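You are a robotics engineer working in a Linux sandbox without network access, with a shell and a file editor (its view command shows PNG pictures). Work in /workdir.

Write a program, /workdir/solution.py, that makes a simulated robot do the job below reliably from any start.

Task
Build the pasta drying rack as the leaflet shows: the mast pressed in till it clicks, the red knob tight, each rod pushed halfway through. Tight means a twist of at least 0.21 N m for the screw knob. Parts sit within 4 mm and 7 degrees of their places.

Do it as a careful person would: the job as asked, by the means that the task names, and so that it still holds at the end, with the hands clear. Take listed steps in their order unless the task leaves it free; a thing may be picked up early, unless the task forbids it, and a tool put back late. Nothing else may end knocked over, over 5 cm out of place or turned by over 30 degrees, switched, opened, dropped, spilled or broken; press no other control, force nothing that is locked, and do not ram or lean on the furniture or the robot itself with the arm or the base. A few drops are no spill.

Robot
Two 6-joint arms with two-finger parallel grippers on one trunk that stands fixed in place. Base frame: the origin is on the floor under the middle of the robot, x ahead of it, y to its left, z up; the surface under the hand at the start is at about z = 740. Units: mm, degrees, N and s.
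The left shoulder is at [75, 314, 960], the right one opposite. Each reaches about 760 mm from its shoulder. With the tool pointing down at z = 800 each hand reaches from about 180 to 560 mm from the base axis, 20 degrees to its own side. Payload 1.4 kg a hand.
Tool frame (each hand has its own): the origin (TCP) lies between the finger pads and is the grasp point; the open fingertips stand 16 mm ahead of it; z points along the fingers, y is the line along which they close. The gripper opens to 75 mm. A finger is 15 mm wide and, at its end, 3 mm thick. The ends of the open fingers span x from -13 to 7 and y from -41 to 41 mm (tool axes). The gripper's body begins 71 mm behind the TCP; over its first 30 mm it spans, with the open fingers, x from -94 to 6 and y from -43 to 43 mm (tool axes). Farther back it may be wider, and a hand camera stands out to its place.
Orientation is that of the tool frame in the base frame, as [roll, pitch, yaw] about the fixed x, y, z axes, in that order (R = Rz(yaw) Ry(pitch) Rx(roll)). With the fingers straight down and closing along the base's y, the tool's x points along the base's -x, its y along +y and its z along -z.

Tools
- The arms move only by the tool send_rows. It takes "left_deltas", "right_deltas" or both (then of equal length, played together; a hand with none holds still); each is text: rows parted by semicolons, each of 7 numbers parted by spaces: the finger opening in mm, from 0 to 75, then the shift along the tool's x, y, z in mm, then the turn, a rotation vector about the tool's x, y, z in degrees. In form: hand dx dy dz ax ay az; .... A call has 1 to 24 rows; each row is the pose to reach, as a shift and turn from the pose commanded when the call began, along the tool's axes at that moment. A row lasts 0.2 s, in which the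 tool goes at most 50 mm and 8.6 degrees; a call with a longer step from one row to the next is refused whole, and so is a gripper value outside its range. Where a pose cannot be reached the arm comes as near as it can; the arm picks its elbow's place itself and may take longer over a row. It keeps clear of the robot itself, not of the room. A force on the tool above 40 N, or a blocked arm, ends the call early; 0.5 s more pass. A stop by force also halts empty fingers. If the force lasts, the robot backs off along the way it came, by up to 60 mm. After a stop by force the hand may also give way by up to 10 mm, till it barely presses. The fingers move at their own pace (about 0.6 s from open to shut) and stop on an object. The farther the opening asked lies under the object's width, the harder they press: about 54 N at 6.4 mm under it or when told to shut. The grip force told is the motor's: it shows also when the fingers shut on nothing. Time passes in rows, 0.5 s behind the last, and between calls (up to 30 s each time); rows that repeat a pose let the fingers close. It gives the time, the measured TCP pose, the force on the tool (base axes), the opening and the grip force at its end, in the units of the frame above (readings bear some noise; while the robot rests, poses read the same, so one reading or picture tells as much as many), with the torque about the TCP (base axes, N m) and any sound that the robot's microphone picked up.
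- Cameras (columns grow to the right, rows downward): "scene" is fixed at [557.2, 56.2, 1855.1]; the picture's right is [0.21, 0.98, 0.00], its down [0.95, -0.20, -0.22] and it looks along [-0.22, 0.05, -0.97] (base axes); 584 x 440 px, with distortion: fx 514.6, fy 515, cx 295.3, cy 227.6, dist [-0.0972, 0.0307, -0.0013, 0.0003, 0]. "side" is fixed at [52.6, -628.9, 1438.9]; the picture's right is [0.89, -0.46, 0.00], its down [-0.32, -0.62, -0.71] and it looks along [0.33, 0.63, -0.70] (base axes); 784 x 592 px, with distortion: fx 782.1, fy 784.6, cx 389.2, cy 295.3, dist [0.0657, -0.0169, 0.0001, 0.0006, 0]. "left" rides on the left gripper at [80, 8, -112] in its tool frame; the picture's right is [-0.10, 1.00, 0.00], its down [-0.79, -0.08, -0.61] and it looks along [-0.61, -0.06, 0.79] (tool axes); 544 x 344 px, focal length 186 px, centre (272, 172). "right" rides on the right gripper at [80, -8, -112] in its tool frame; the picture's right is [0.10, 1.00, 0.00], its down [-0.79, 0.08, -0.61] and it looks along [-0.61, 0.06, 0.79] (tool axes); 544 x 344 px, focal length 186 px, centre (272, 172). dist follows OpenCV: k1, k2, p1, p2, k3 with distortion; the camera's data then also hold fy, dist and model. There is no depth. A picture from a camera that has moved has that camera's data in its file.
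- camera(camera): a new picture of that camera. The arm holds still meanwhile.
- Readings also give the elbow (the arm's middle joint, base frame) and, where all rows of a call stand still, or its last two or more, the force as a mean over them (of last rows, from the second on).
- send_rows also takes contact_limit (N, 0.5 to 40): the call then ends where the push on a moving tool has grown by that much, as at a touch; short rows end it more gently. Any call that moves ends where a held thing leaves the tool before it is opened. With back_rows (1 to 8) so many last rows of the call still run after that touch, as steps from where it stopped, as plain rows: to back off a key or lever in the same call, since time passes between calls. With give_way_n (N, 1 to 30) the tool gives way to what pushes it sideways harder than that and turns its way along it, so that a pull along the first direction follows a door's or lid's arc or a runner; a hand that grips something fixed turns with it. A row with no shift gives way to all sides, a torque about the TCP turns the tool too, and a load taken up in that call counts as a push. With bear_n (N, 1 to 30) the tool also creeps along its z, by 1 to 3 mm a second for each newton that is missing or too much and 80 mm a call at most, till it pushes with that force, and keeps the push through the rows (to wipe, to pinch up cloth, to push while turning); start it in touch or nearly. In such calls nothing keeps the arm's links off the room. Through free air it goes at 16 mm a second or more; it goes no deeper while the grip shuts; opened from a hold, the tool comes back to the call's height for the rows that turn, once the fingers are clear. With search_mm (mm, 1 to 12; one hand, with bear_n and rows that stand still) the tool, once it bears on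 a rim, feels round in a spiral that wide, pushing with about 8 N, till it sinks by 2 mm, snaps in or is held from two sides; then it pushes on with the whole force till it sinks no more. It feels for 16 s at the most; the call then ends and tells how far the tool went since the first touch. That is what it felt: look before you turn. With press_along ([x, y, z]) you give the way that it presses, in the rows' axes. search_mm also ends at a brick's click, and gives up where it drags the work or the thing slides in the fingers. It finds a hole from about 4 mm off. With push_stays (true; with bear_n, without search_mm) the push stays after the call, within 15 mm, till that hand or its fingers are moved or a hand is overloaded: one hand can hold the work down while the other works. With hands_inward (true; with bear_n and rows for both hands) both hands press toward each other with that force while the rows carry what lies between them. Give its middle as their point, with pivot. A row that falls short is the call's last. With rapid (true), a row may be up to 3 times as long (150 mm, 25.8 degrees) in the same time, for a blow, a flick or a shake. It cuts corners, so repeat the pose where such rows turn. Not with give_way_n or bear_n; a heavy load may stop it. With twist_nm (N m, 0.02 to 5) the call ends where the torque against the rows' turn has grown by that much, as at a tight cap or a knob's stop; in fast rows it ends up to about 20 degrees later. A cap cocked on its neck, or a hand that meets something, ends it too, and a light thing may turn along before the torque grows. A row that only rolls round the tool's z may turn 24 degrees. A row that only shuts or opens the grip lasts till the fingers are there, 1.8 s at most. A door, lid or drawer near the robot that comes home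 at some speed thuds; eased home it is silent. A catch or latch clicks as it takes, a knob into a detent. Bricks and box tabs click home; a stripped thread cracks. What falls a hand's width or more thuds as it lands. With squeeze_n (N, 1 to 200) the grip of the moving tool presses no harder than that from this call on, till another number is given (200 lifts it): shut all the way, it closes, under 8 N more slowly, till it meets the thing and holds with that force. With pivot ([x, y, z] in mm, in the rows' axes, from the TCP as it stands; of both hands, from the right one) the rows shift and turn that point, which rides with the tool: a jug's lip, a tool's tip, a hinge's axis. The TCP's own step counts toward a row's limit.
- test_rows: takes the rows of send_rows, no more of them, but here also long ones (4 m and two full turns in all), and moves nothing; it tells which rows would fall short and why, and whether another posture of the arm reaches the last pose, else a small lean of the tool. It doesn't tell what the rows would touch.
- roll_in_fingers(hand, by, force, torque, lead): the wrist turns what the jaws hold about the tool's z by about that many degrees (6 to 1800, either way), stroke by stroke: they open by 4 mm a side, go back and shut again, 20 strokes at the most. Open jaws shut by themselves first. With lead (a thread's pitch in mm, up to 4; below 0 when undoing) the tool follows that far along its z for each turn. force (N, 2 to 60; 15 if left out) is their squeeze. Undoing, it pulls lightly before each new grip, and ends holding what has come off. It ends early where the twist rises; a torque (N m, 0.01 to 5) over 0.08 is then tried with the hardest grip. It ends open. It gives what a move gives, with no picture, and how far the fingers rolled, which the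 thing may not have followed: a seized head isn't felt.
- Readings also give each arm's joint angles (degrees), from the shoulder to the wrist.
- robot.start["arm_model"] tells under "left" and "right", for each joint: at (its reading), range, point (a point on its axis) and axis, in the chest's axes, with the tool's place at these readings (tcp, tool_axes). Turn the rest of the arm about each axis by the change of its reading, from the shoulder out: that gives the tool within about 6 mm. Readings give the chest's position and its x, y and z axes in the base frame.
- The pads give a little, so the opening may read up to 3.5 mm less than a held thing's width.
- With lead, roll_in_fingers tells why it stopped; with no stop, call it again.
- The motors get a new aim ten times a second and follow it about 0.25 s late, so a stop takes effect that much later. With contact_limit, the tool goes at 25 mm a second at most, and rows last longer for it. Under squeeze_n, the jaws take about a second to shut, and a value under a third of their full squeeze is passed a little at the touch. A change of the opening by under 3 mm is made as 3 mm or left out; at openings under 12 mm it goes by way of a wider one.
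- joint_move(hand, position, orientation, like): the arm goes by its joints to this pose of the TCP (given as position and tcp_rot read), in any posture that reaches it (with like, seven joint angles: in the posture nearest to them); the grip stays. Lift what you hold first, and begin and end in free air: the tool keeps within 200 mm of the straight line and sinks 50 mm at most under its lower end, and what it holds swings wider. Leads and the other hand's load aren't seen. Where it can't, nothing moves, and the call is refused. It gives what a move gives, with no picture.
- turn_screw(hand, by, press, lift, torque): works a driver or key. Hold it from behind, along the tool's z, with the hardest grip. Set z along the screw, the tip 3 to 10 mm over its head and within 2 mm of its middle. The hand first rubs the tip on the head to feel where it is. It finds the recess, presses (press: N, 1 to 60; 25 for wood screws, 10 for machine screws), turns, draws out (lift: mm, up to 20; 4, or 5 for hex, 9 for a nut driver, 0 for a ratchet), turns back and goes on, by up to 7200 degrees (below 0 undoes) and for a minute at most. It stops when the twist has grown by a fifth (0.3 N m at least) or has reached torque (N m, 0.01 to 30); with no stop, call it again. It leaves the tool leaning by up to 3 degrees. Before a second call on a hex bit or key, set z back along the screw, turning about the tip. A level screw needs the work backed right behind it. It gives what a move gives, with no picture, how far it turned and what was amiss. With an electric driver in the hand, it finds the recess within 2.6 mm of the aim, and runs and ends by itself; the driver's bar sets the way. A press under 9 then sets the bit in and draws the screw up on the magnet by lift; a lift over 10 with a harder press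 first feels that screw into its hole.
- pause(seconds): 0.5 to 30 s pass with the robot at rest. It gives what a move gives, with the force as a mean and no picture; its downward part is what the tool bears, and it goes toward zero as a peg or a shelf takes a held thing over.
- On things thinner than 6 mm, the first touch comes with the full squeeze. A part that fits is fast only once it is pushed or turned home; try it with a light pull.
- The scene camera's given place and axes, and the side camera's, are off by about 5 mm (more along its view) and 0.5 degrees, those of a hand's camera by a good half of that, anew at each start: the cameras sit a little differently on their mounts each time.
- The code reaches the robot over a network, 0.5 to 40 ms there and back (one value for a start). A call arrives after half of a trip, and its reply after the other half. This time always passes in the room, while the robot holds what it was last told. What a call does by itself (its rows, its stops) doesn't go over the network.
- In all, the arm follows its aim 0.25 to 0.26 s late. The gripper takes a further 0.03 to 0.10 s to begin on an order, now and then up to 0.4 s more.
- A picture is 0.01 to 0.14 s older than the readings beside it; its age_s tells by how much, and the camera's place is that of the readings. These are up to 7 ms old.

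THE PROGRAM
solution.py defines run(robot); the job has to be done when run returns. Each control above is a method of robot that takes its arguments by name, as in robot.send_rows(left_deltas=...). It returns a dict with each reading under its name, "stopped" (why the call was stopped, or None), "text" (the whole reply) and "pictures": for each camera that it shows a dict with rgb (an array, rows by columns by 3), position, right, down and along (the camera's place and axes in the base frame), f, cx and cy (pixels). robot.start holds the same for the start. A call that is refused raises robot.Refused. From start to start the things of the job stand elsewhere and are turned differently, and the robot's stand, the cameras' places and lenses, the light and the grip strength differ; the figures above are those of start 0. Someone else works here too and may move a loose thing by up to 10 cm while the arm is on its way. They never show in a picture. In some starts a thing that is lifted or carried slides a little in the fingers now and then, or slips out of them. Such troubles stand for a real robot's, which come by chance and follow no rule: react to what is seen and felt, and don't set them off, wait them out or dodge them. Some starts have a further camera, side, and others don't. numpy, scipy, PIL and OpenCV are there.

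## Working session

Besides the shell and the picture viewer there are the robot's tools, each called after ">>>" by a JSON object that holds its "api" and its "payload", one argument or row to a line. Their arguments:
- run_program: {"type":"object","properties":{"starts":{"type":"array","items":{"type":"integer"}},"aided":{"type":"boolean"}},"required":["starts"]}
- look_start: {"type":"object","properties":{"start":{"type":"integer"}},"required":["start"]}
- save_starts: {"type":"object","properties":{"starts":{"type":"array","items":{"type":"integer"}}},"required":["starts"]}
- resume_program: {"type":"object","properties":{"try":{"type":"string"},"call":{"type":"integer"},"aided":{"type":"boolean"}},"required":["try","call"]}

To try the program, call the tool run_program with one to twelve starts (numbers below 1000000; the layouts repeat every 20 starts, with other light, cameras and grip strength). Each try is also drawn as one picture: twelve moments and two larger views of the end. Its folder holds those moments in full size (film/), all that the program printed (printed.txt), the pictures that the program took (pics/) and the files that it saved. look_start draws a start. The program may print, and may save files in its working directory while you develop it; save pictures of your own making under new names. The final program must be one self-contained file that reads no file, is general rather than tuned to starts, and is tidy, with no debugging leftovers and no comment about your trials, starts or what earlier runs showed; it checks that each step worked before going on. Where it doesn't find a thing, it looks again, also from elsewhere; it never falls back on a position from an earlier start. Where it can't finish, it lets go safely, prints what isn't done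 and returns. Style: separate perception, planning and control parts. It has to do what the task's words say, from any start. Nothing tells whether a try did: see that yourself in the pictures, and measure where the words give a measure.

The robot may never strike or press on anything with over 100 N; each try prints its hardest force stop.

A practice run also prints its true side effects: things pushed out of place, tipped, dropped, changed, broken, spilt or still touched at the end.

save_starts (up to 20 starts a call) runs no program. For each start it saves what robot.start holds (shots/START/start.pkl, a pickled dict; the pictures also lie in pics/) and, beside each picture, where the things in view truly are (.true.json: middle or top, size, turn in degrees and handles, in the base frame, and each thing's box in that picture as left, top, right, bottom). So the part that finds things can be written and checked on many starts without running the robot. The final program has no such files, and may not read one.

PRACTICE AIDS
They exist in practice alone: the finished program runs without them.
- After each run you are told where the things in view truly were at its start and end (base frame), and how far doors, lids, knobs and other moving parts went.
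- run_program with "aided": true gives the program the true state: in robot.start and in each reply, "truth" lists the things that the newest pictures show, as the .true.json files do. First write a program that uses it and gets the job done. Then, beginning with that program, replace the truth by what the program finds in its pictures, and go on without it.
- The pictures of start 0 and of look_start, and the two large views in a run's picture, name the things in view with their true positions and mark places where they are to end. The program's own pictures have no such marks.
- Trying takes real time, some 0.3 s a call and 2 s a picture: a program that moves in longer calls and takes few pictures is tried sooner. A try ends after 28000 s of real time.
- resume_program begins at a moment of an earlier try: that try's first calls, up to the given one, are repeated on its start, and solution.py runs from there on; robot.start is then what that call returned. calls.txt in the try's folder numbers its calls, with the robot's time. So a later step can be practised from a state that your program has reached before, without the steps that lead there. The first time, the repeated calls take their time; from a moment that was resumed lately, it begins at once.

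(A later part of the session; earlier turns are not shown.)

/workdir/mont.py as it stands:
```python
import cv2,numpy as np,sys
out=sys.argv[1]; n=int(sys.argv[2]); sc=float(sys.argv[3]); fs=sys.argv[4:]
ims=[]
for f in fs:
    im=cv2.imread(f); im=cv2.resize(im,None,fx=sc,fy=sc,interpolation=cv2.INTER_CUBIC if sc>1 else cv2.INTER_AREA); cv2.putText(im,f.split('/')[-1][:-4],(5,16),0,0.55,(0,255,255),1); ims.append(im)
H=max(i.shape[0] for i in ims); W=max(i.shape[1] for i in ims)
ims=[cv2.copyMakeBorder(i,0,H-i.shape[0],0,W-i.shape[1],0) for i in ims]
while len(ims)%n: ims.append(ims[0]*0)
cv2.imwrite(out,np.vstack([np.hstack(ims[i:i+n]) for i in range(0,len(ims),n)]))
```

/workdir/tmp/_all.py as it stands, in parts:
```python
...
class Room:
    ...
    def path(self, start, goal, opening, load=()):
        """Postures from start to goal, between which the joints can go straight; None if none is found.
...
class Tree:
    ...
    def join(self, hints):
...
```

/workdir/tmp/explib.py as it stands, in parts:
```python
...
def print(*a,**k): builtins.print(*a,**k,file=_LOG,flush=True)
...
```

>>> {"api": "run_program", "payload": {
  "starts": [0,1,2,3,4,5]
}}

```text
start 0: the program ran to its end; ended at 1267 s after 819 calls; force stops 0; side effects: none; picture: runs/025_start0/film.png
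truly, at the start (base frame, mm): marble foot middle [339.0, 57.0, 755.0], turned -92.0 degrees; short cross block middle [257.0, 535.0, 752.0], turned -126.0 degrees; drying rod middle [365.0, -129.0, 757.0], turned -85.0 degrees; drying rod middle [368.0, -164.0, 757.0], turned -85.0 degrees; square spacer middle [593.0, 291.0, 753.0], turned -112.0 degrees; medium cross block middle [478.0, 370.0, 752.0], turned -177.0 degrees; drying rod middle [372.0, -200.0, 757.0], turned -85.0 degrees; drying rod middle [375.0, -236.0, 757.0], turned -85.0 degrees; square spacer middle [336.0, 441.0, 753.0], turned 122.0 degrees; long cross block middle [297.0, 297.0, 752.0], turned -51.0 degrees; drying rod middle [378.0, -272.0, 757.0], turned -85.0 degrees; drying rod middle [382.0, -308.0, 757.0], turned -85.0 degrees; round collar middle [601.0, 411.0, 744.0], turned 123.0 degrees; rack mast middle [364.0, 180.0, 754.0], turned -83.0 degrees; screw knob middle [505.0, -12.0, 753.0], turned 36.0 degrees; rod rest middle [373.0, -218.0, 749.0], turned -85.0 degrees
truly, at the end (base frame, mm): marble foot middle [346.0, 29.0, 755.0], turned -90.0 degrees; short cross block middle [347.0, 29.0, 932.0], turned 90.0 degrees; drying rod middle [346.0, 57.0, 931.0], turned 90.0 degrees; drying rod middle [389.0, 29.0, 981.0], turned -180.0 degrees; square spacer middle [347.0, 29.0, 957.0], turned 92.0 degrees; medium cross block middle [347.0, 28.0, 982.0], turned -180.0 degrees; drying rod middle [346.0, -27.0, 1031.0], turned -90.0 degrees; drying rod middle [347.0, 85.0, 1031.0], turned 90.0 degrees; square spacer middle [347.0, 29.0, 1007.0], turned -180.0 degrees; long cross block middle [347.0, 29.0, 1032.0], turned -90.0 degrees; drying rod middle [347.0, 1.0, 931.0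], turned -90.0 degrees; drying rod middle [305.0, 28.0, 981.0], turned 0.0 degrees; round collar middle [347.0, 28.0, 1048.0], turned 33.0 degrees; rack mast middle [346.0, 29.0, 910.0], turned -180.0 degrees; screw knob middle [346.0, 29.0, 1066.0], turned -14.0 degrees; rod rest middle [373.0, -218.0, 749.0], turned -85.0 degrees
The rack is built.

start 1: the program ran to its end; ended at 230 s after 130 calls; force stops 0; side effects: none; picture: runs/025_start1/film.png
truly, at the start (base frame, mm): marble foot middle [286.0, -90.0, 755.0], turned 95.0 degrees; short cross block middle [210.0, 246.0, 752.0], turned 88.0 degrees; drying rod middle [395.0, -290.0, 757.0], turned -120.0 degrees; drying rod middle [376.0, -321.0, 757.0], turned -120.0 degrees; square spacer middle [347.0, 409.0, 753.0], turned 72.0 degrees; medium cross block middle [551.0, 155.0, 752.0], turned 178.0 degrees; drying rod middle [358.0, -352.0, 757.0], turned -120.0 degrees; drying rod middle [340.0, -383.0, 757.0], turned -120.0 degrees; square spacer middle [273.0, 197.0, 753.0], turned -105.0 degrees; long cross block middle [406.0, 280.0, 752.0], turned 160.0 degrees; drying rod middle [322.0, -414.0, 757.0], turned -120.0 degrees; drying rod middle [303.0, -445.0, 757.0], turned -120.0 degrees; round collar middle [515.0, 365.0, 744.0], turned -130.0 degrees; rack mast middle [352.0, 54.0, 754.0], turned -84.0 degrees; screw knob middle [490.0, -34.0, 753.0], turned -119.0 degrees; rod rest middle [349.0, -367.0, 749.0], turned -120.0 degrees
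truly, at the end (base frame, mm): marble foot middle [346.0, 18.0, 755.0], turned 91.0 degrees; short cross block middle [210.0, 246.0, 752.0], turned 88.0 degrees; drying rod middle [395.0, -290.0, 757.0], turned -120.0 degrees; drying rod middle [376.0, -321.0, 757.0], turned -120.0 degrees; square spacer middle [347.0, 409.0, 753.0], turned 72.0 degrees; medium cross block middle [551.0, 155.0, 752.0], turned 178.0 degrees; drying rod middle [358.0, -352.0, 757.0], turned -120.0 degrees; drying rod middle [340.0, -383.0, 757.0], turned -120.0 degrees; square spacer middle [548.0, 299.0, 753.0], turned -30.0 degrees; long cross block middle [406.0, 280.0, 752.0], turned 160.0 degrees; drying rod middle [322.0, -414.0, 757.0], turned -120.0 degrees; drying rod middle [303.0, -445.0, 757.0], turned -120.0 degrees; round collar middle [515.0, 365.0, 744.0], turned -130.0 degrees; rack mast middle [346.0, 18.0, 910.0], turned -178.0 degrees; screw knob middle [490.0, -34.0, 753.0], turned -119.0 degrees
Not done: put the short block on; put the spacer on; put the medium block on; put the spacer on; put the long block on; put the collar on; set the knob on; tighten the knob; push rod 1 through the short block; push rod 2 through the short block; push rod 1 through the medium block; push rod 2 through the medium block; push rod 1 through the long block; push rod 2 through the long block

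start 2: the program ran to its end; ended at 629 s after 398 calls; force stops 0; side effects: none; picture: runs/025_start2/film.png
truly, at the start (base frame, mm): marble foot middle [421.0, -57.0, 755.0], turned 72.0 degrees; short cross block middle [305.0, 349.0, 752.0], turned -69.0 degrees; drying rod middle [375.0, -229.0, 757.0], turned -88.0 degrees; drying rod middle [376.0, -265.0, 757.0], turned -88.0 degrees; square spacer middle [196.0, 295.0, 753.0], turned 179.0 degrees; medium cross block middle [510.0, 209.0, 752.0], turned -163.0 degrees; drying rod middle [377.0, -301.0, 757.0], turned -88.0 degrees; drying rod middle [378.0, -337.0, 757.0], turned -88.0 degrees; square spacer middle [491.0, 376.0, 753.0], turned -131.0 degrees; long cross block middle [335.0, 180.0, 752.0], turned -145.0 degrees; drying rod middle [379.0, -373.0, 757.0], turned -88.0 degrees; drying rod middle [380.0, -409.0, 757.0], turned -88.0 degrees; round collar middle [335.0, 456.0, 744.0], turned 146.0 degrees; rack mast middle [386.0, 86.0, 754.0], turned -92.0 degrees; screw knob middle [284.0, -158.0, 753.0], turned -51.0 degrees; rod rest middle [378.0, -319.0, 749.0], turned -88.0 degrees
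truly, at the end (base frame, mm): marble foot middle [357.0, 27.0, 755.0], turned 90.0 degrees; short cross block middle [358.0, 27.0, 932.0], turned -90.0 degrees; drying rod middle [375.0, -229.0, 757.0], turned -88.0 degrees; drying rod middle [376.0, -265.0, 757.0], turned -88.0 degrees; square spacer middle [358.0, 27.0, 1007.0], turned 90.0 degrees; medium cross block middle [358.0, 27.0, 982.0], turned -180.0 degrees; drying rod middle [377.0, -301.0, 757.0], turned -88.0 degrees; drying rod middle [378.0, -337.0, 757.0], turned -88.0 degrees; square spacer middle [357.0, 27.0, 957.0], turned -90.0 degrees; long cross block middle [515.0, 308.0, 752.0], turned -180.0 degrees; drying rod middle [379.0, -373.0, 757.0], turned -88.0 degrees; drying rod middle [380.0, -409.0, 757.0], turned -88.0 degrees; round collar middle [335.0, 456.0, 744.0], turned 146.0 degrees; rack mast middle [357.0, 27.0, 910.0], turned 180.0 degrees; screw knob middle [284.0, -158.0, 753.0], turned -51.0 degrees; rod rest middle [378.0, -319.0, 749.0], turned -88.0 degrees
Not done: put the long block on; put the collar on; set the knob on; tighten the knob; push rod 1 through the short block; push rod 2 through the short block; push rod 1 through the medium block; push rod 2 through the medium block; push rod 1 through the long block; push rod 2 through the long block

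start 3: the program ran to its end; ended at 1190 s after 745 calls; force stops 0; side effects: none; picture: runs/025_start3/film.png
truly, at the start (base frame, mm): marble foot middle [559.0, -19.0, 755.0], turned 107.0 degrees; short cross block middle [528.0, 462.0, 752.0], turned 162.0 degrees; drying rod middle [417.0, -178.0, 757.0], turned -89.0 degrees; drying rod middle [418.0, -214.0, 757.0], turned -89.0 degrees; square spacer middle [304.0, 256.0, 753.0], turned -21.0 degrees; medium cross block middle [580.0, 213.0, 752.0], turned 36.0 degrees; drying rod middle [418.0, -250.0, 757.0], turned -89.0 degrees; drying rod middle [419.0, -286.0, 757.0], turned -89.0 degrees; square spacer middle [342.0, 388.0, 753.0], turned 108.0 degrees; long cross block middle [376.0, 246.0, 752.0], turned -79.0 degrees; drying rod middle [420.0, -322.0, 757.0], turned -89.0 degrees; drying rod middle [420.0, -358.0, 757.0], turned -89.0 degrees; round collar middle [476.0, 332.0, 744.0], turned 60.0 degrees; rack mast middle [465.0, 114.0, 754.0], turned -91.0 degrees; screw knob middle [389.0, -7.0, 753.0], turned -116.0 degrees; rod rest middle [419.0, -268.0, 749.0], turned -89.0 degrees
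truly, at the end (base frame, mm): marble foot middle [373.0, 41.0, 755.0], turned 93.0 degrees; short cross block middle [373.0, 41.0, 932.0], turned 93.0 degrees; drying rod middle [371.0, 69.0, 931.0], turned -87.0 degrees; drying rod middle [380.0, 13.0, 931.0], turned -87.0 degrees; square spacer middle [373.0, 41.0, 957.0], turned -87.0 degrees; medium cross block middle [373.0, 41.0, 982.0], turned 2.0 degrees; drying rod middle [418.0, -250.0, 757.0], turned -89.0 degrees; drying rod middle [418.0, -286.0, 757.0], turned -89.0 degrees; square spacer middle [373.0, 41.0, 1007.0], turned -88.0 degrees; long cross block middle [373.0, 41.0, 1032.0], turned -88.0 degrees; drying rod middle [539.0, 263.0, 745.0], turned -155.0 degrees; drying rod middle [419.0, -358.0, 757.0], turned -89.0 degrees; round collar middle [373.0, 41.0, 1048.0], turned 12.0 degrees; rack mast middle [373.0, 41.0, 910.0], turned -87.0 degrees; screw knob middle [373.0, 41.0, 1066.0], turned -131.0 degrees; rod rest middle [417.0, -268.0, 749.0], turned -89.0 degrees
Not done: push rod 1 through the medium block; push rod 2 through the medium block; push rod 1 through the long block; push rod 2 through the long block

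start 4: the program ran to its end; ended at 1568 s after 1081 calls; force stops 0; side effects: none; picture: runs/025_start4/film.png
truly, at the start (base frame, mm): marble foot middle [421.0, 24.0, 755.0], turned -82.0 degrees; short cross block middle [393.0, 246.0, 752.0], turned 158.0 degrees; drying rod middle [474.0, -134.0, 757.0], turned -80.0 degrees; drying rod middle [480.0, -170.0, 757.0], turned -80.0 degrees; square spacer middle [595.0, 337.0, 753.0], turned -145.0 degrees; medium cross block middle [489.0, 270.0, 752.0], turned 71.0 degrees; drying rod middle [487.0, -205.0, 757.0], turned -80.0 degrees; drying rod middle [494.0, -241.0, 757.0], turned -80.0 degrees; square spacer middle [530.0, 519.0, 753.0], turned -140.0 degrees; long cross block middle [361.0, 388.0, 752.0], turned 41.0 degrees; drying rod middle [500.0, -276.0, 757.0], turned -80.0 degrees; drying rod middle [507.0, -311.0, 757.0], turned -80.0 degrees; round collar middle [632.0, 236.0, 744.0], turned 12.0 degrees; rack mast middle [464.0, 152.0, 754.0], turned -90.0 degrees; screw knob middle [297.0, 271.0, 753.0], turned 49.0 degrees; rod rest middle [490.0, -223.0, 749.0], turned -80.0 degrees
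truly, at the end (base frame, mm): marble foot middle [373.0, 41.0, 755.0], turned -83.0 degrees; short cross block middle [373.0, 41.0, 932.0], turned 96.0 degrees; drying rod middle [368.0, 69.0, 931.0], turned -84.0 degrees; drying rod middle [376.0, 13.0, 931.0], turned -84.0 degrees; square spacer middle [373.0, 41.0, 957.0], turned -173.0 degrees; medium cross block middle [373.0, 42.0, 982.0], turned 7.0 degrees; drying rod middle [367.0, 97.0, 1031.0], turned 96.0 degrees; drying rod middle [494.0, 19.0, 745.0], turned 178.0 degrees; square spacer middle [373.0, 41.0, 1007.0], turned 96.0 degrees; long cross block middle [373.0, 42.0, 1032.0], turned -84.0 degrees; drying rod middle [332.0, 37.0, 981.0], turned 7.0 degrees; drying rod middle [415.0, 47.0, 981.0], turned 7.0 degrees; round collar middle [373.0, 42.0, 1048.0], turned -90.0 degrees; rack mast middle [373.0, 41.0, 910.0], turned -83.0 degrees; screw knob middle [373.0, 41.0, 1066.0], turned 17.0 degrees
Not done: push rod 2 through the long block

start 5: the program ran to its end; ended at 366 s after 263 calls; force stops 0; side effects: none; picture: runs/025_start5/film.png
truly, at the start (base frame, mm): marble foot middle [499.0, -106.0, 755.0], turned -26.0 degrees; short cross block middle [662.0, -10.0, 752.0], turned 20.0 degrees; drying rod middle [526.0, -310.0, 757.0], turned -111.0 degrees; drying rod middle [513.0, -344.0, 757.0], turned -111.0 degrees; square spacer middle [746.0, 84.0, 753.0], turned 55.0 degrees; medium cross block middle [598.0, 425.0, 752.0], turned 1.0 degrees; drying rod middle [500.0, -377.0, 757.0], turned -111.0 degrees; drying rod middle [487.0, -411.0, 757.0], turned -111.0 degrees; square spacer middle [502.0, 300.0, 753.0], turned -173.0 degrees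; long cross block middle [558.0, 220.0, 752.0], turned 91.0 degrees; drying rod middle [474.0, -444.0, 757.0], turned -111.0 degrees; drying rod middle [461.0, -478.0, 757.0], turned -111.0 degrees; round collar middle [626.0, 167.0, 744.0], turned -166.0 degrees; rack mast middle [542.0, 78.0, 754.0], turned -91.0 degrees; screw knob middle [695.0, -159.0, 753.0], turned 162.0 degrees; rod rest middle [493.0, -394.0, 749.0], turned -111.0 degrees
truly, at the end (base frame, mm): marble foot middle [384.0, 48.0, 755.0], turned 7.0 degrees; short cross block middle [383.0, 48.0, 932.0], turned 98.0 degrees; drying rod middle [526.0, -310.0, 757.0], turned -111.0 degrees; drying rod middle [513.0, -344.0, 757.0], turned -111.0 degrees; square spacer middle [746.0, 84.0, 753.0], turned 55.0 degrees; medium cross block middle [383.0, 48.0, 982.0], turned 7.0 degrees; drying rod middle [500.0, -377.0, 757.0], turned -111.0 degrees; drying rod middle [487.0, -411.0, 757.0], turned -111.0 degrees; square spacer middle [384.0, 48.0, 957.0], turned -173.0 degrees; long cross block middle [558.0, 220.0, 752.0], turned 91.0 degrees; drying rod middle [474.0, -444.0, 757.0], turned -111.0 degrees; drying rod middle [461.0, -478.0, 757.0], turned -111.0 degrees; round collar middle [626.0, 167.0, 744.0], turned -166.0 degrees; rack mast middle [384.0, 48.0, 910.0], turned -83.0 degrees; screw knob middle [695.0, -159.0, 753.0], turned 162.0 degrees; rod rest middle [493.0, -394.0, 749.0], turned -111.0 degrees
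Not done: put the spacer on; put the long block on; put the collar on; set the knob on; tighten the knob; push rod 1 through the short block; push rod 2 through the short block; push rod 1 through the medium block; push rod 2 through the medium block; push rod 1 through the long block; push rod 2 through the long block
```

```bash
cd /workdir; for s in 0 1 2 3 4 5; do echo "== $s"; grep "SETBACK\|END\|!!\|SOUND\|poor\|found" runs/025_start$s/log.txt | awk '$2>40 || /SETBACK/' | cut -c1-210 | head -40; done
```

```text
== 0
  45   78.8 SOUND heard: snap ['stopped', 'text', 't', 'heard', 'pictures']
  85  133.5 poor 0 strays ['rod']
 132  197.3 found rod [370.26 -169.24 757.00] True
 211  308.2 poor 0 strays ['rod']
 234  345.6 found rod [369.86 -169.65 757.00] True
 241  357.7 poor 0 strays ['rod', 'rod']
 265  397.2 found rod [370.06 -169.89 757.00] True
 265  397.2 found rod [373.27 -205.88 757.00] True
 649 1029.7 poor 1 strays []
 649 1029.7 SETBACK at 'push rod 1 through the medium block': the rod has been moved  ['attempt', 'thread_rod', 'mount', 'fetch', 'take']
 653 1035.1 found rod [398.42 246.72 745.00] False
 819 1266.9 END cpu 140 real 4382
== 1
  40   80.7 SOUND heard: snap ['stopped', 'text', 't', 'heard', 'pictures']
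  80  139.8 SETBACK at 'put the short block on': the short block has been moved  ['attempt', 'stack_up', 'mount', 'fetch', 'drag']
  86  147.9 found short block [214.68 246.03 752.00] True
  89  155.6 SETBACK at 'put the short block on': the short block has been moved  ['attempt', 'stack_up', 'mount', 'fetch', 'drag']
  95  163.7 found short block [214.75 246.01 752.00] True
  98  171.5 SETBACK at 'put the short block on': the short block has been moved  ['attempt', 'stack_up', 'mount', 'fetch', 'drag']
 104  179.8 found short block [214.79 246.05 752.00] True
 107  188.8 SETBACK at 'put the short block on': the short block has been moved  ['attempt', 'stack_up', 'mount', 'fetch', 'drag']
 113  196.9 found short block [214.77 246.06 752.00] True
 116  205.1 poor 1 strays []
 116  205.1 SETBACK at 'put the short block on': the short block has been moved  ['attempt', 'stack_up', 'mount', 'fetch', 'drag']
 122  213.1 found short block [214.63 246.07 752.00] True
 125  221.7 SETBACK at 'put the short block on': the short block has been moved  ['attempt', 'stack_up', 'mount', 'fetch', 'drag']
 130  229.7 END cpu 39 real 603
== 2
  56   96.7 SOUND heard: snap ['stopped', 'text', 't', 'heard', 'pictures']
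 134  214.0 poor 0 strays ['rod', 'rod']
 141  221.8 poor 0 strays ['knob']
 178  281.4 found knob [275.10 -165.19 753.00] True
 178  281.4 found rod [367.66 -273.74 757.00] True
 178  281.4 found rod [365.82 -237.78 757.00] True
 254  392.4 poor 0 strays ['foot']
 261  400.2 SETBACK at 'put the long block on': list index out of range Traceback (most recent call last):
 278  434.5 SETBACK at 'put the long block on': list index out of range Traceback (most recent call last):
 308  479.8 !! stopped in row 6 (left hand): the held thing left the tool; the commanded pose is now the measured one
 309  480.6 SETBACK at 'put the long block on': stopped in row 6 (left hand): the held thing left the tool; the commanded pose is now the measured one  ['attempt', 'stack_up', 'mount', 'fetch', 'take', 'follow'
 314  486.9 found long block [519.27 299.96 752.00] True
 340  533.5 SETBACK at 'put the long block on': list index out of range Traceback (most recent call last):
 372  582.8 SETBACK at 'put the long block on': list index out of range Traceback (most recent call last):
 387  611.3 SETBACK at 'put the long block on': list index out of range Traceback (most recent call last):
 398  628.8 END cpu 63 real 2107
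== 3
  51   84.4 poor 0 strays ['medium block']
  71  104.9 !! stops so far: 1 | stopped in row 5 (left hand): the arm was blocked; the commanded pose is now the measured one
  74  108.9 SETBACK at 'press the mast in': the mast doesn't click  ['attempt', 'raise_mast', 'mount', 'press']
  79  118.4 found medium block [638.70 224.03 752.00] True
  92  142.4 !! stops so far: 2 | stopped in row 6 (left hand): the arm was blocked; the commanded pose is now the measured one
  92  142.4 SOUND heard: snap ['stopped', 'text', 't', 'heard', 'stops so far', 'stopped in row 6 (left hand)', 'pictures']
 267  397.4 poor 0 strays ['rod']
 286  423.2 found rod [422.01 -361.16 757.00] True
 601  977.4 poor 1 strays ['foot']
 601  977.4 poor 1 strays []
 604  980.6 poor 1 strays []
 604  980.6 poor 1 strays []
 638 1033.9 SETBACK at 'push rod 1 through the medium block': list index out of range Traceback (most recent call last):
 648 1047.3 SETBACK at 'push rod 1 through the medium block': list index out of range Traceback (most recent call last):
 678 1084.5 SETBACK at 'push rod 1 through the medium block': list index out of range Traceback (most recent call last):
 688 1097.5 SETBACK at 'push rod 1 through the medium block': list index out of range Traceback (most recent call last):
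 718 1142.0 SETBACK at 'push rod 1 through the medium block': list index out of range Traceback (most recent call last):
 731 1167.7 SETBACK at 'push rod 1 through the medium block': list index out of range Traceback (most recent call last):
 745 1189.8 END cpu 119 real 4202
== 4
  50   89.3 SOUND heard: snap ['stopped', 'text', 't', 'heard', 'pictures']
  68  115.5 poor 0 strays ['short block']
  68  115.5 SETBACK at 'put the short block on': the short block has been moved  ['attempt', 'stack_up', 'mount', 'fetch', 'take']
  73  126.5 found short block [405.02 304.80 752.00] True
 615  966.2 poor 1 strays []
 628  981.1 SETBACK at 'push rod 1 through the medium block': the rod doesn't go in  ['attempt', 'thread_rod', 'mount', 'enter']
 660 1011.9 poor 1 strays []
 682 1030.5 poor 1 strays []
 701 1047.3 poor 1 strays []
 732 1071.8 poor 1 strays []
 736 1077.3 SETBACK at 'push rod 1 through the medium block': the rod doesn't go in  ['attempt', 'thread_rod', 'mount', 'enter']
 938 1352.8 poor 0 strays ['foot']
 938 1352.8 poor 1 strays []
 942 1356.8 poor 1 strays []
 976 1412.4 SETBACK at 'push rod 2 through the long block': list index out of range Traceback (most recent call last):
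 987 1429.7 SETBACK at 'push rod 2 through the long block': list index out of range Traceback (most recent call last):
1015 1467.2 SETBACK at 'push rod 2 through the long block': list index out of range Traceback (most recent call last):
1026 1486.6 SETBACK at 'push rod 2 through the long block': list index out of range Traceback (most recent call last):
1056 1525.4 SETBACK at 'push rod 2 through the long block': list index out of range Traceback (most recent call last):
1068 1546.1 SETBACK at 'push rod 2 through the long block': list index out of range Traceback (most recent call last):
1081 1568.1 END cpu 205 real 5626
== 5
  71  112.1 SOUND heard: snap ['stopped', 'text', 't', 'heard', 'pictures']
 102  158.9 !! stopped in row 6 (right hand): the held thing left the tool; the commanded pose is now the measured one
 103  159.6 SETBACK at 'put the short block on': stopped in row 6 (right hand): the held thing left the tool; the commanded pose is now the measured one  ['attempt', 'stack_up', 'mount', 'fetch', 'take', 'follo
 108  167.6 found short block [663.92 -20.33 752.00] True
 247  342.8 SETBACK at 'put the spacer on': the spacer can't be gripped  ['attempt', 'stack_up', 'mount', 'fetch']
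 249  345.7 SETBACK at 'put the spacer on': the spacer can't be gripped  ['attempt', 'stack_up', 'mount', 'fetch']
 254  356.1 SETBACK at 'put the spacer on': the spacer can't be gripped  ['attempt', 'stack_up', 'mount', 'fetch']
 256  358.8 SETBACK at 'put the spacer on': the spacer can't be gripped  ['attempt', 'stack_up', 'mount', 'fetch']
 259  360.9 SETBACK at 'put the spacer on': the spacer can't be gripped  ['attempt', 'stack_up', 'mount', 'fetch']
 261  363.6 SETBACK at 'put the spacer on': the spacer can't be gripped  ['attempt', 'stack_up', 'mount', 'fetch']
 263  366.0 END cpu 47 real 1224
```

View /workdir/runs/025_start0/film.png

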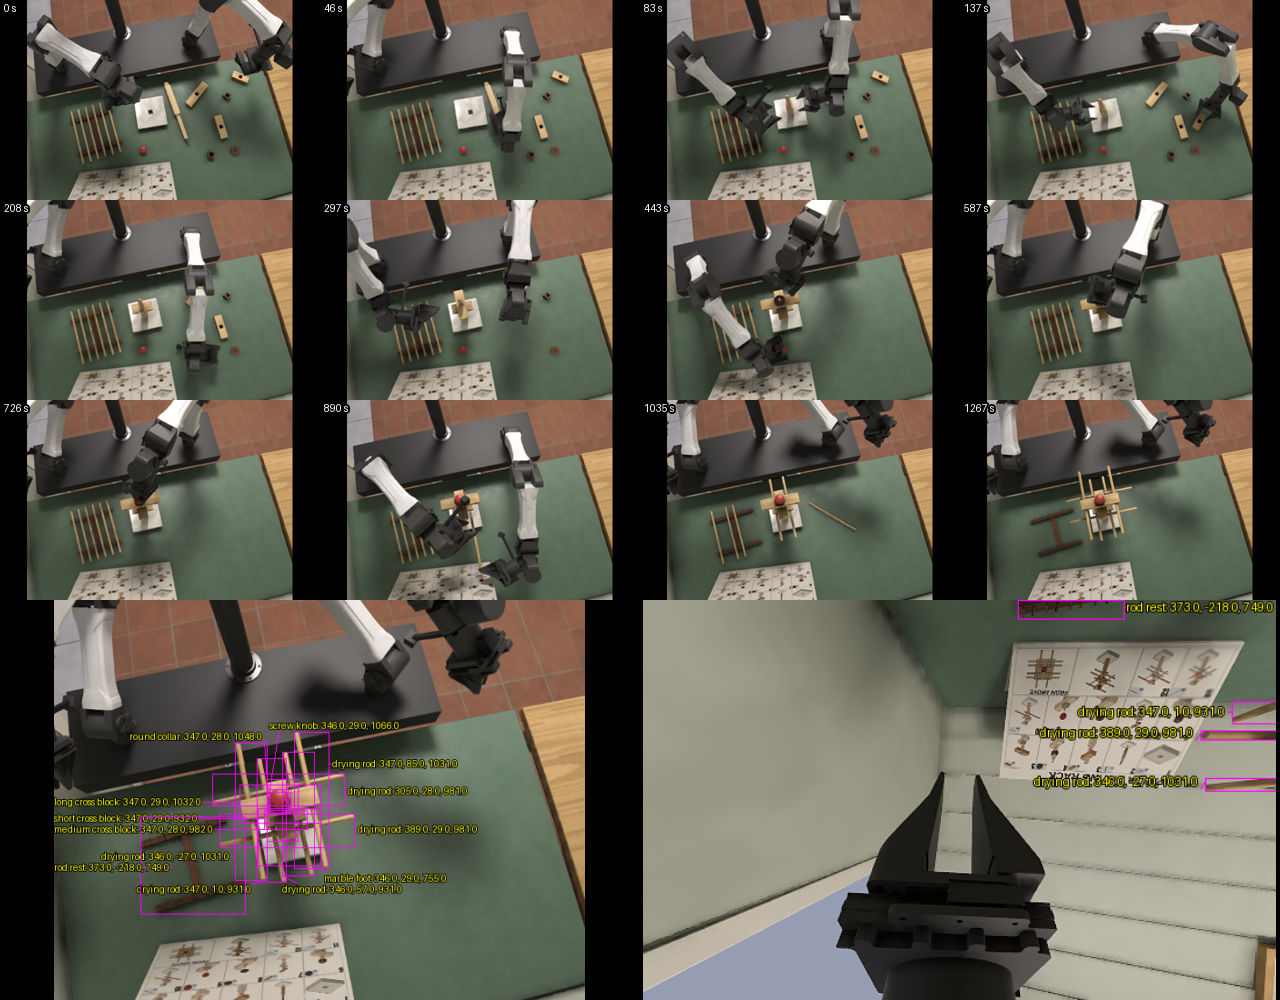

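```bash
cd /workdir && cat > tmp/rt.py <<'E'
import sys,os,re,glob
for run in sys.argv[1:]:
    rows=[]; t0=os.path.getmtime(sorted(glob.glob(f'runs/{run}/fit/*'))[0]); last=(0,0,0)
    for l in open(f'runs/{run}/log.txt'):
        m=re.match(r'\s*(\d+)\s+([\d.]+) STATE (\w+)',l)
        if m:
            r=os.path.getmtime(f'runs/{run}/state_{m[3]}.pkl')-t0; s=float(m[2]); rows.append('%s:%.0f/%.0f(%.1f)'%(m[3][4:],s-last[0],r-last[1],(r-last[1])/max(s-last[0],1))); last=(s,r)
    print(run,' '.join(rows))
E
python3 tmp/rt.py 025_start{0,3,4,2,5}; ls -la --time-style=full-iso runs/025_start4 | head; nproc; ls runs/025_start0/pics | wc -l; du -sh runs; df -h /workdir | tail -1
```

```text
025_start0 01:38/72(1.9) 02:0/2(1.8) 03:45/138(3.1) 04:19/49(2.5) 05:84/328(3.9) 06:60/242(4.1) 07:46/199(4.3) 08:42/193(4.5) 09:49/149(3.0) 10:54/170(3.1) 11:48/176(3.6) 12:358/1358(3.8) 13:81/175(2.2) 14:50/153(3.1) 15:108/357(3.3) 16:57/219(3.8) 17:60/224(3.7) 18:56/148(2.6)
025_start3 01:36/71(2.0) 02:26/82(3.1) 03:85/285(3.4) 04:25/82(3.3) 05:46/218(4.7) 06:61/261(4.3) 07:43/227(5.2) 08:49/165(3.4) 09:42/140(3.4) 10:56/179(3.2) 11:58/213(3.7) 12:340/1281(3.8) 13:58/136(2.3) 14:61/221(3.6)
025_start4 01:42/80(1.9) 02:0/1(0.9) 03:52/148(2.8) 04:18/46(2.6) 05:58/213(3.7) 06:45/169(3.8) 07:48/222(4.6) 08:39/153(4.0) 09:46/194(4.2) 10:41/130(3.1) 11:53/205(3.9) 12:288/1086(3.8) 13:74/239(3.2) 14:70/232(3.3) 15:286/1060(3.7) 16:70/200(2.9) 17:132/538(4.1)
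025_start2 01:42/72(1.7) 02:0/1(1.2) 03:59/168(2.9) 04:27/67(2.5) 05:81/306(3.8) 06:59/234(4.0) 07:57/245(4.3) 08:62/205(3.3)
025_start5 01:38/66(1.7) 02:0/1(0.7) 03:78/203(2.6) 04:26/70(2.7) 05:81/288(3.6) 06:56/226(4.0) 07:64/300(4.7)
total 184312
drwxr-xr-x  6 agent agent      4096 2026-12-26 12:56:18.713550037 +0000 .
drwxr-xr-x 34 agent agent      4096 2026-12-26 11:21:22.265805858 +0000 ..
-rw-r--r--  1 agent agent     23196 1970-01-01 00:00:00.000000000 +0000 calls.txt
drwxr-xr-x  2 agent agent      4096 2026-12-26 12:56:18.389550051 +0000 film
-rw-r--r--  1 agent agent   1379227 1970-01-01 00:00:00.000000000 +0000 film.png
-rw-r--r--  1 agent agent         1 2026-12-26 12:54:12.187951513 +0000 first.txt
drwxr-xr-x  2 agent agent     12288 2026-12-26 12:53:55.477556469 +0000 fit
-rw-r--r--  1 agent agent 182339880 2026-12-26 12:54:12.169555720 +0000 log.pkl
-rw-r--r--  1 agent agent     65931 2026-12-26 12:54:11.921555731 +0000 log.txt
2
394
2.0G	runs
/dev/vda        252G  3.8G   78G   5% /
```

```bash
cd /workdir && awk '$1>=236 && $1<=262' runs/025_start2/log.txt | grep -v "trials\|STATE" | cut -c1-200 | head -40; echo; awk '$1>=575 && $1<=606' runs/025_start3/log.txt | grep -v "trials\|STATE" | cut -c1-200; echo; awk '$1>=925 && $1<=944' runs/025_start4/log.txt | grep -v "trials\|STATE" | cut -c1-200
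```

```text
 238  371.0   pic 0237_left sup 0.88/90 mast:0.63/30
 238  371.0   pic 0238_right sup 0.98/112 
 238  371.0 in hand [0.36 -0.18 -0.88 0.38 -0.82 0.13] [1.00 28.00 1.00 32.00]
 238  371.0   align True 45.82 [0.08 -0.43 0.00 0.69 0.27 -0.13]
 243  375.7   pic 0242_left sup 0.95/185 mast:0.68/28
 243  375.7   pic 0243_right sup 0.99/105 
 243  375.7 in hand [0.07 -0.02 0.14 -0.13 -0.24 -0.13] [1.00 28.00 1.00 25.00]
 243  375.7   align True 3.36 [-0.09 0.33 0.00 0.69 0.36 0.56]
 244  378.3   push 0.0 N left 44.21 [-0.34 0.34 0.00 0.25 0.12 0.33] [0.58 -1.24 0.79 -1.06 1.11 0.82]
 245  379.6   push 0.0 N left 38.92 [-0.23 0.34 0.00 0.14 0.12 0.16] [0.51 -1.25 0.97 -1.15 0.92 0.72]
 246  381.6   push 0.0 N left 13.94 [0.34 0.04 0.00 -0.03 0.17 0.09] [0.22 -1.39 1.14 -1.30 0.79 0.66]
 247  383.4   push 0.0 N left 0.46 [0.23 -0.00 0.00 0.10 -0.05 -0.07] [0.37 -1.05 1.12 -1.22 0.69 0.54]
 252  387.1   pic 0251_left sup 0.98/208 
 252  387.1   pic 0252_right sup 0.97/94 
 252  387.1 released spacer 0.23 [0.13 0.14 0.00 0.05 0.01 0.07] [0.97 40.00 0.96 28.00]
 252  387.1 DONE put the spacer on
 252  387.1 take long block left -8.12 [56.29 -0.01 19.52] [0.53 0.37 -0.77]
 254  392.4   pic 0254_left sup 0.86/110 foot:0.35/23
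 254  392.4 poor 0 strays ['foot']
 254  392.4   pic 0254_left sup 1.00/87 
 258  397.2 at grip [0.47 0.74 0.40 -1.40 1.06 -0.57]
 259  398.4 grip width 35.80 36.00
 261  400.2   pic 0261_left sup 1.00/89 
 261  400.2 in hand [-0.90 -1.28 -0.34 -1.22 -0.20 -0.65] [1.00 45.00]
 261  400.2 SETBACK at 'put the long block on': list index out of range Traceback (most recent call last):

 576  949.6   pic 0575_right sup 1.00/43 
 576  949.6   pic 0576_left sup 0.95/412 space:0.70/20
 576  949.6 in hand [-0.01 -0.26 1.54 -0.06 -0.31 -0.07] [1.00 43.00 0.99 101.00]
 576  949.6   align True 19.85 [0.55 -8.51 0.00 0.74 0.47 -1.39]
 584  955.5   pic 0583_right sup 1.00/42 
 584  955.5   pic 0584_left sup 0.94/405 space:0.65/20 mediu:0.76/49
 584  955.5 in hand [0.63 0.21 0.43 -0.03 0.22 0.04] [1.00 42.00 1.00 96.00]
 584  955.5   align True 2.96 [0.03 -1.19 0.00 0.16 0.01 -0.40]
 590  959.4   pic 0589_right sup 0.98/43 
 590  959.4   pic 0590_left sup 0.95/406 space:0.60/20
 590  959.4 in hand [0.43 0.08 -0.20 -0.03 0.09 0.02] [0.98 43.00 1.00 96.00]
 590  959.4   align True 3.26 [0.01 0.17 0.00 0.35 -0.08 -0.14]
 591  961.8   push 0.0 N left 142.52 [0.71 0.57 0.00 0.25 -0.23 -0.03] [0.74 -0.10 -0.53 -3.39 -0.88 2.95]
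 592  963.2   push 0.0 N left 138.10 [0.74 -0.76 0.00 -0.88 -0.44 -0.56] [0.72 0.00 -0.18 -3.32 -1.82 0.91]
 593  965.3   push 0.0 N left 112.63 [0.73 0.53 0.00 0.41 -0.39 -0.31] [0.72 0.01 -0.46 -3.69 -0.62 3.03]
 594  967.5   push 0.0 N left 101.03 [2.20 0.83 0.00 0.01 -3.88 -0.99] [1.31 0.13 0.34 -3.45 -3.20 3.16]
 595  969.4   push 0.0 N left 91.76 [2.79 0.92 0.00 -0.73 -4.76 -1.01] [1.36 0.34 0.17 -2.48 -5.04 3.14]
 596  971.4   push 0.0 N left 86.02 [3.71 -0.28 0.00 -0.50 -5.51 -1.22] [1.48 0.08 0.47 -2.52 -5.80 3.09]
 597  973.5   push 1.5 N left 62.90 [0.58 -0.45 0.00 -0.39 -1.11 -0.68] [1.08 0.16 0.02 -2.42 -3.83 3.04]
 598  975.4   push 1.5 N left 36.90 [-2.15 -0.00 0.00 0.20 -0.13 -0.75] [1.19 0.30 0.10 -3.41 -2.79 3.04]
 599  977.4   push 1.5 N left 9.11 [-2.75 0.88 0.00 0.54 0.19 -1.06] [1.09 0.75 0.08 -4.26 -1.34 3.13]
 601  977.4   pic 0600_right sup 0.64/214 foot:0.37/27 space:0.67/15 long :0.22/18 short:0.78/49 space:0.57/28 mediu:0.56/36
 601  977.4   pic 0601_left sup 0.44/334 foot:0.79/42 colla:0.15/13 space:0.30/20 long :0.24/29 short:0.24/45 mast:0.67/36 mediu:0.06/50 rod:0.32/53
 601  977.4 poor 1 strays ['foot']
 601  977.4   pic 0600_right sup 0.43/44 rod:0.43/44
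 601  977.4 poor 1 strays []
 601  977.4 in hand [0.00 0.00 0.00 0.00 0.00 0.00] []
 601  977.4   rod at 9.11 [-2.75 0.88 0.00 0.54 0.19 -1.06]
 604  980.6   pic 0603_right sup 0.45/42 rod:0.45/42
 604  980.6   pic 0604_left sup 0.45/98 rod:0.45/98
 604  980.6 poor 1 strays []
 604  980.6   pic 0603_right sup 0.43/44 rod:0.43/44
 604  980.6 poor 1 strays []
 604  980.6 in hand [0.00 0.00 0.00 0.00 0.00 0.00] []
 604  980.6   rod at 1.21 [-0.64 1.04 0.00 0.58 -0.91 -1.23]

 926 1335.2   pic 0925_right sup 1.00/94 
 926 1335.2   pic 0926_left sup 0.94/340 space:0.71/7
 926 1335.2 in hand [-1.67 0.05 0.80 0.07 -1.15 0.08] [1.00 39.00 0.94 34.00]
 926 1335.2   align True 5.15 [0.64 -0.32 0.00 -0.03 -0.37 -0.96]
 927 1337.5   push 0.0 N left 148.37 [3.51 1.45 0.00 0.03 -0.72 -0.00] [-0.01 0.74 -1.36 0.73 -0.15 -0.61]
 928 1338.8   push 0.0 N left 146.88 [7.30 0.60 0.00 -0.08 -1.61 -0.08] [-0.42 0.83 -1.35 -0.43 0.61 -0.60]
 929 1340.3   push 1.5 N left 138.60 [0.81 0.73 0.00 -0.21 -0.23 0.05] [-0.16 0.75 -1.39 -0.94 2.70 -0.11]
 930 1342.3   push 0.0 N left 114.81 [1.12 0.02 0.00 -0.03 -0.21 0.07] [-0.23 0.65 -1.01 -1.42 -0.36 -0.49]
 931 1344.2   push 0.0 N left 90.85 [1.42 0.09 0.00 -0.14 -0.31 -0.04] [-0.08 0.72 -1.22 -1.16 -0.34 -0.34]
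 932 1346.2   push 0.0 N left 65.59 [0.98 1.49 0.00 -0.10 -0.34 -0.13] [0.03 0.74 -1.43 -0.50 0.03 -0.22]
 933 1348.1   push 0.0 N left 41.14 [1.39 1.28 0.00 -0.12 -0.33 0.13] [0.03 0.72 -1.18 0.55 -0.26 -0.19]
 934 1350.1   push 0.0 N left 17.13 [0.99 1.43 0.00 -0.03 -0.37 0.04] [0.03 0.89 -1.24 0.51 -0.21 -0.29]
 935 1351.4   push 0.0 N left 13.74 [3.30 0.13 0.00 -0.26 -0.57 0.07] [-0.13 0.89 -1.33 0.11 -0.39 -0.30]
 936 1352.8   push 0.0 N left 12.23 [1.38 1.08 0.00 -0.07 -0.25 0.10] [-0.27 0.90 -1.28 0.18 1.02 0.72]
 938 1352.8   pic 0937_right sup 0.88/262 foot:0.11/18
 938 1352.8   pic 0938_left sup 0.94/322 colla:0.70/23 short:0.79/29 space:0.62/8
 938 1352.8 poor 0 strays ['foot']
 938 1352.8   pic 0937_right sup 0.38/39 rod:0.38/39
 938 1352.8   pic 0938_left sup 0.81/81 
 938 1352.8 poor 1 strays []
 938 1352.8   pic 0938_left sup 0.81/81 
 938 1352.8 in hand [0.14 0.34 -0.29 0.01 -0.17 0.13] [0.81 81.00]
 938 1352.8   rod at 12.01 [0.61 0.79 0.00 0.01 -0.38 0.01]
 940 1356.8   push 0.0 N left -0.01 [0.78 0.56 -0.00 -0.14 -0.17 0.02] [-0.20 0.96 -1.34 0.76 1.01 0.74]
 942 1356.8   pic 0941_right sup 0.38/39 rod:0.38/39
 942 1356.8   pic 0942_left sup 0.82/85 
 942 1356.8 poor 1 strays []
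 942 1356.8   pic 0942_left sup 0.82/85 
 942 1356.8 in hand [-0.00 0.32 -0.09 -0.00 -0.02 0.12] [0.82 85.00]
 942 1356.8   rod at 0.00 [0.62 0.57 -0.00 -0.05 -0.19 -0.03]
```

```bash
cd /workdir && python3 mont.py tmp/a.png 2 0.72 runs/025_start2/fit/0254_left.jpg runs/025_start3/fit/0590_left.jpg runs/025_start3/fit/0604_left.jpg runs/025_start3/fit/0603_right.jpg runs/025_start4/fit/0925_right.jpg runs/025_start4/fit/0937_right.jpg
```

```text
(no output)
```

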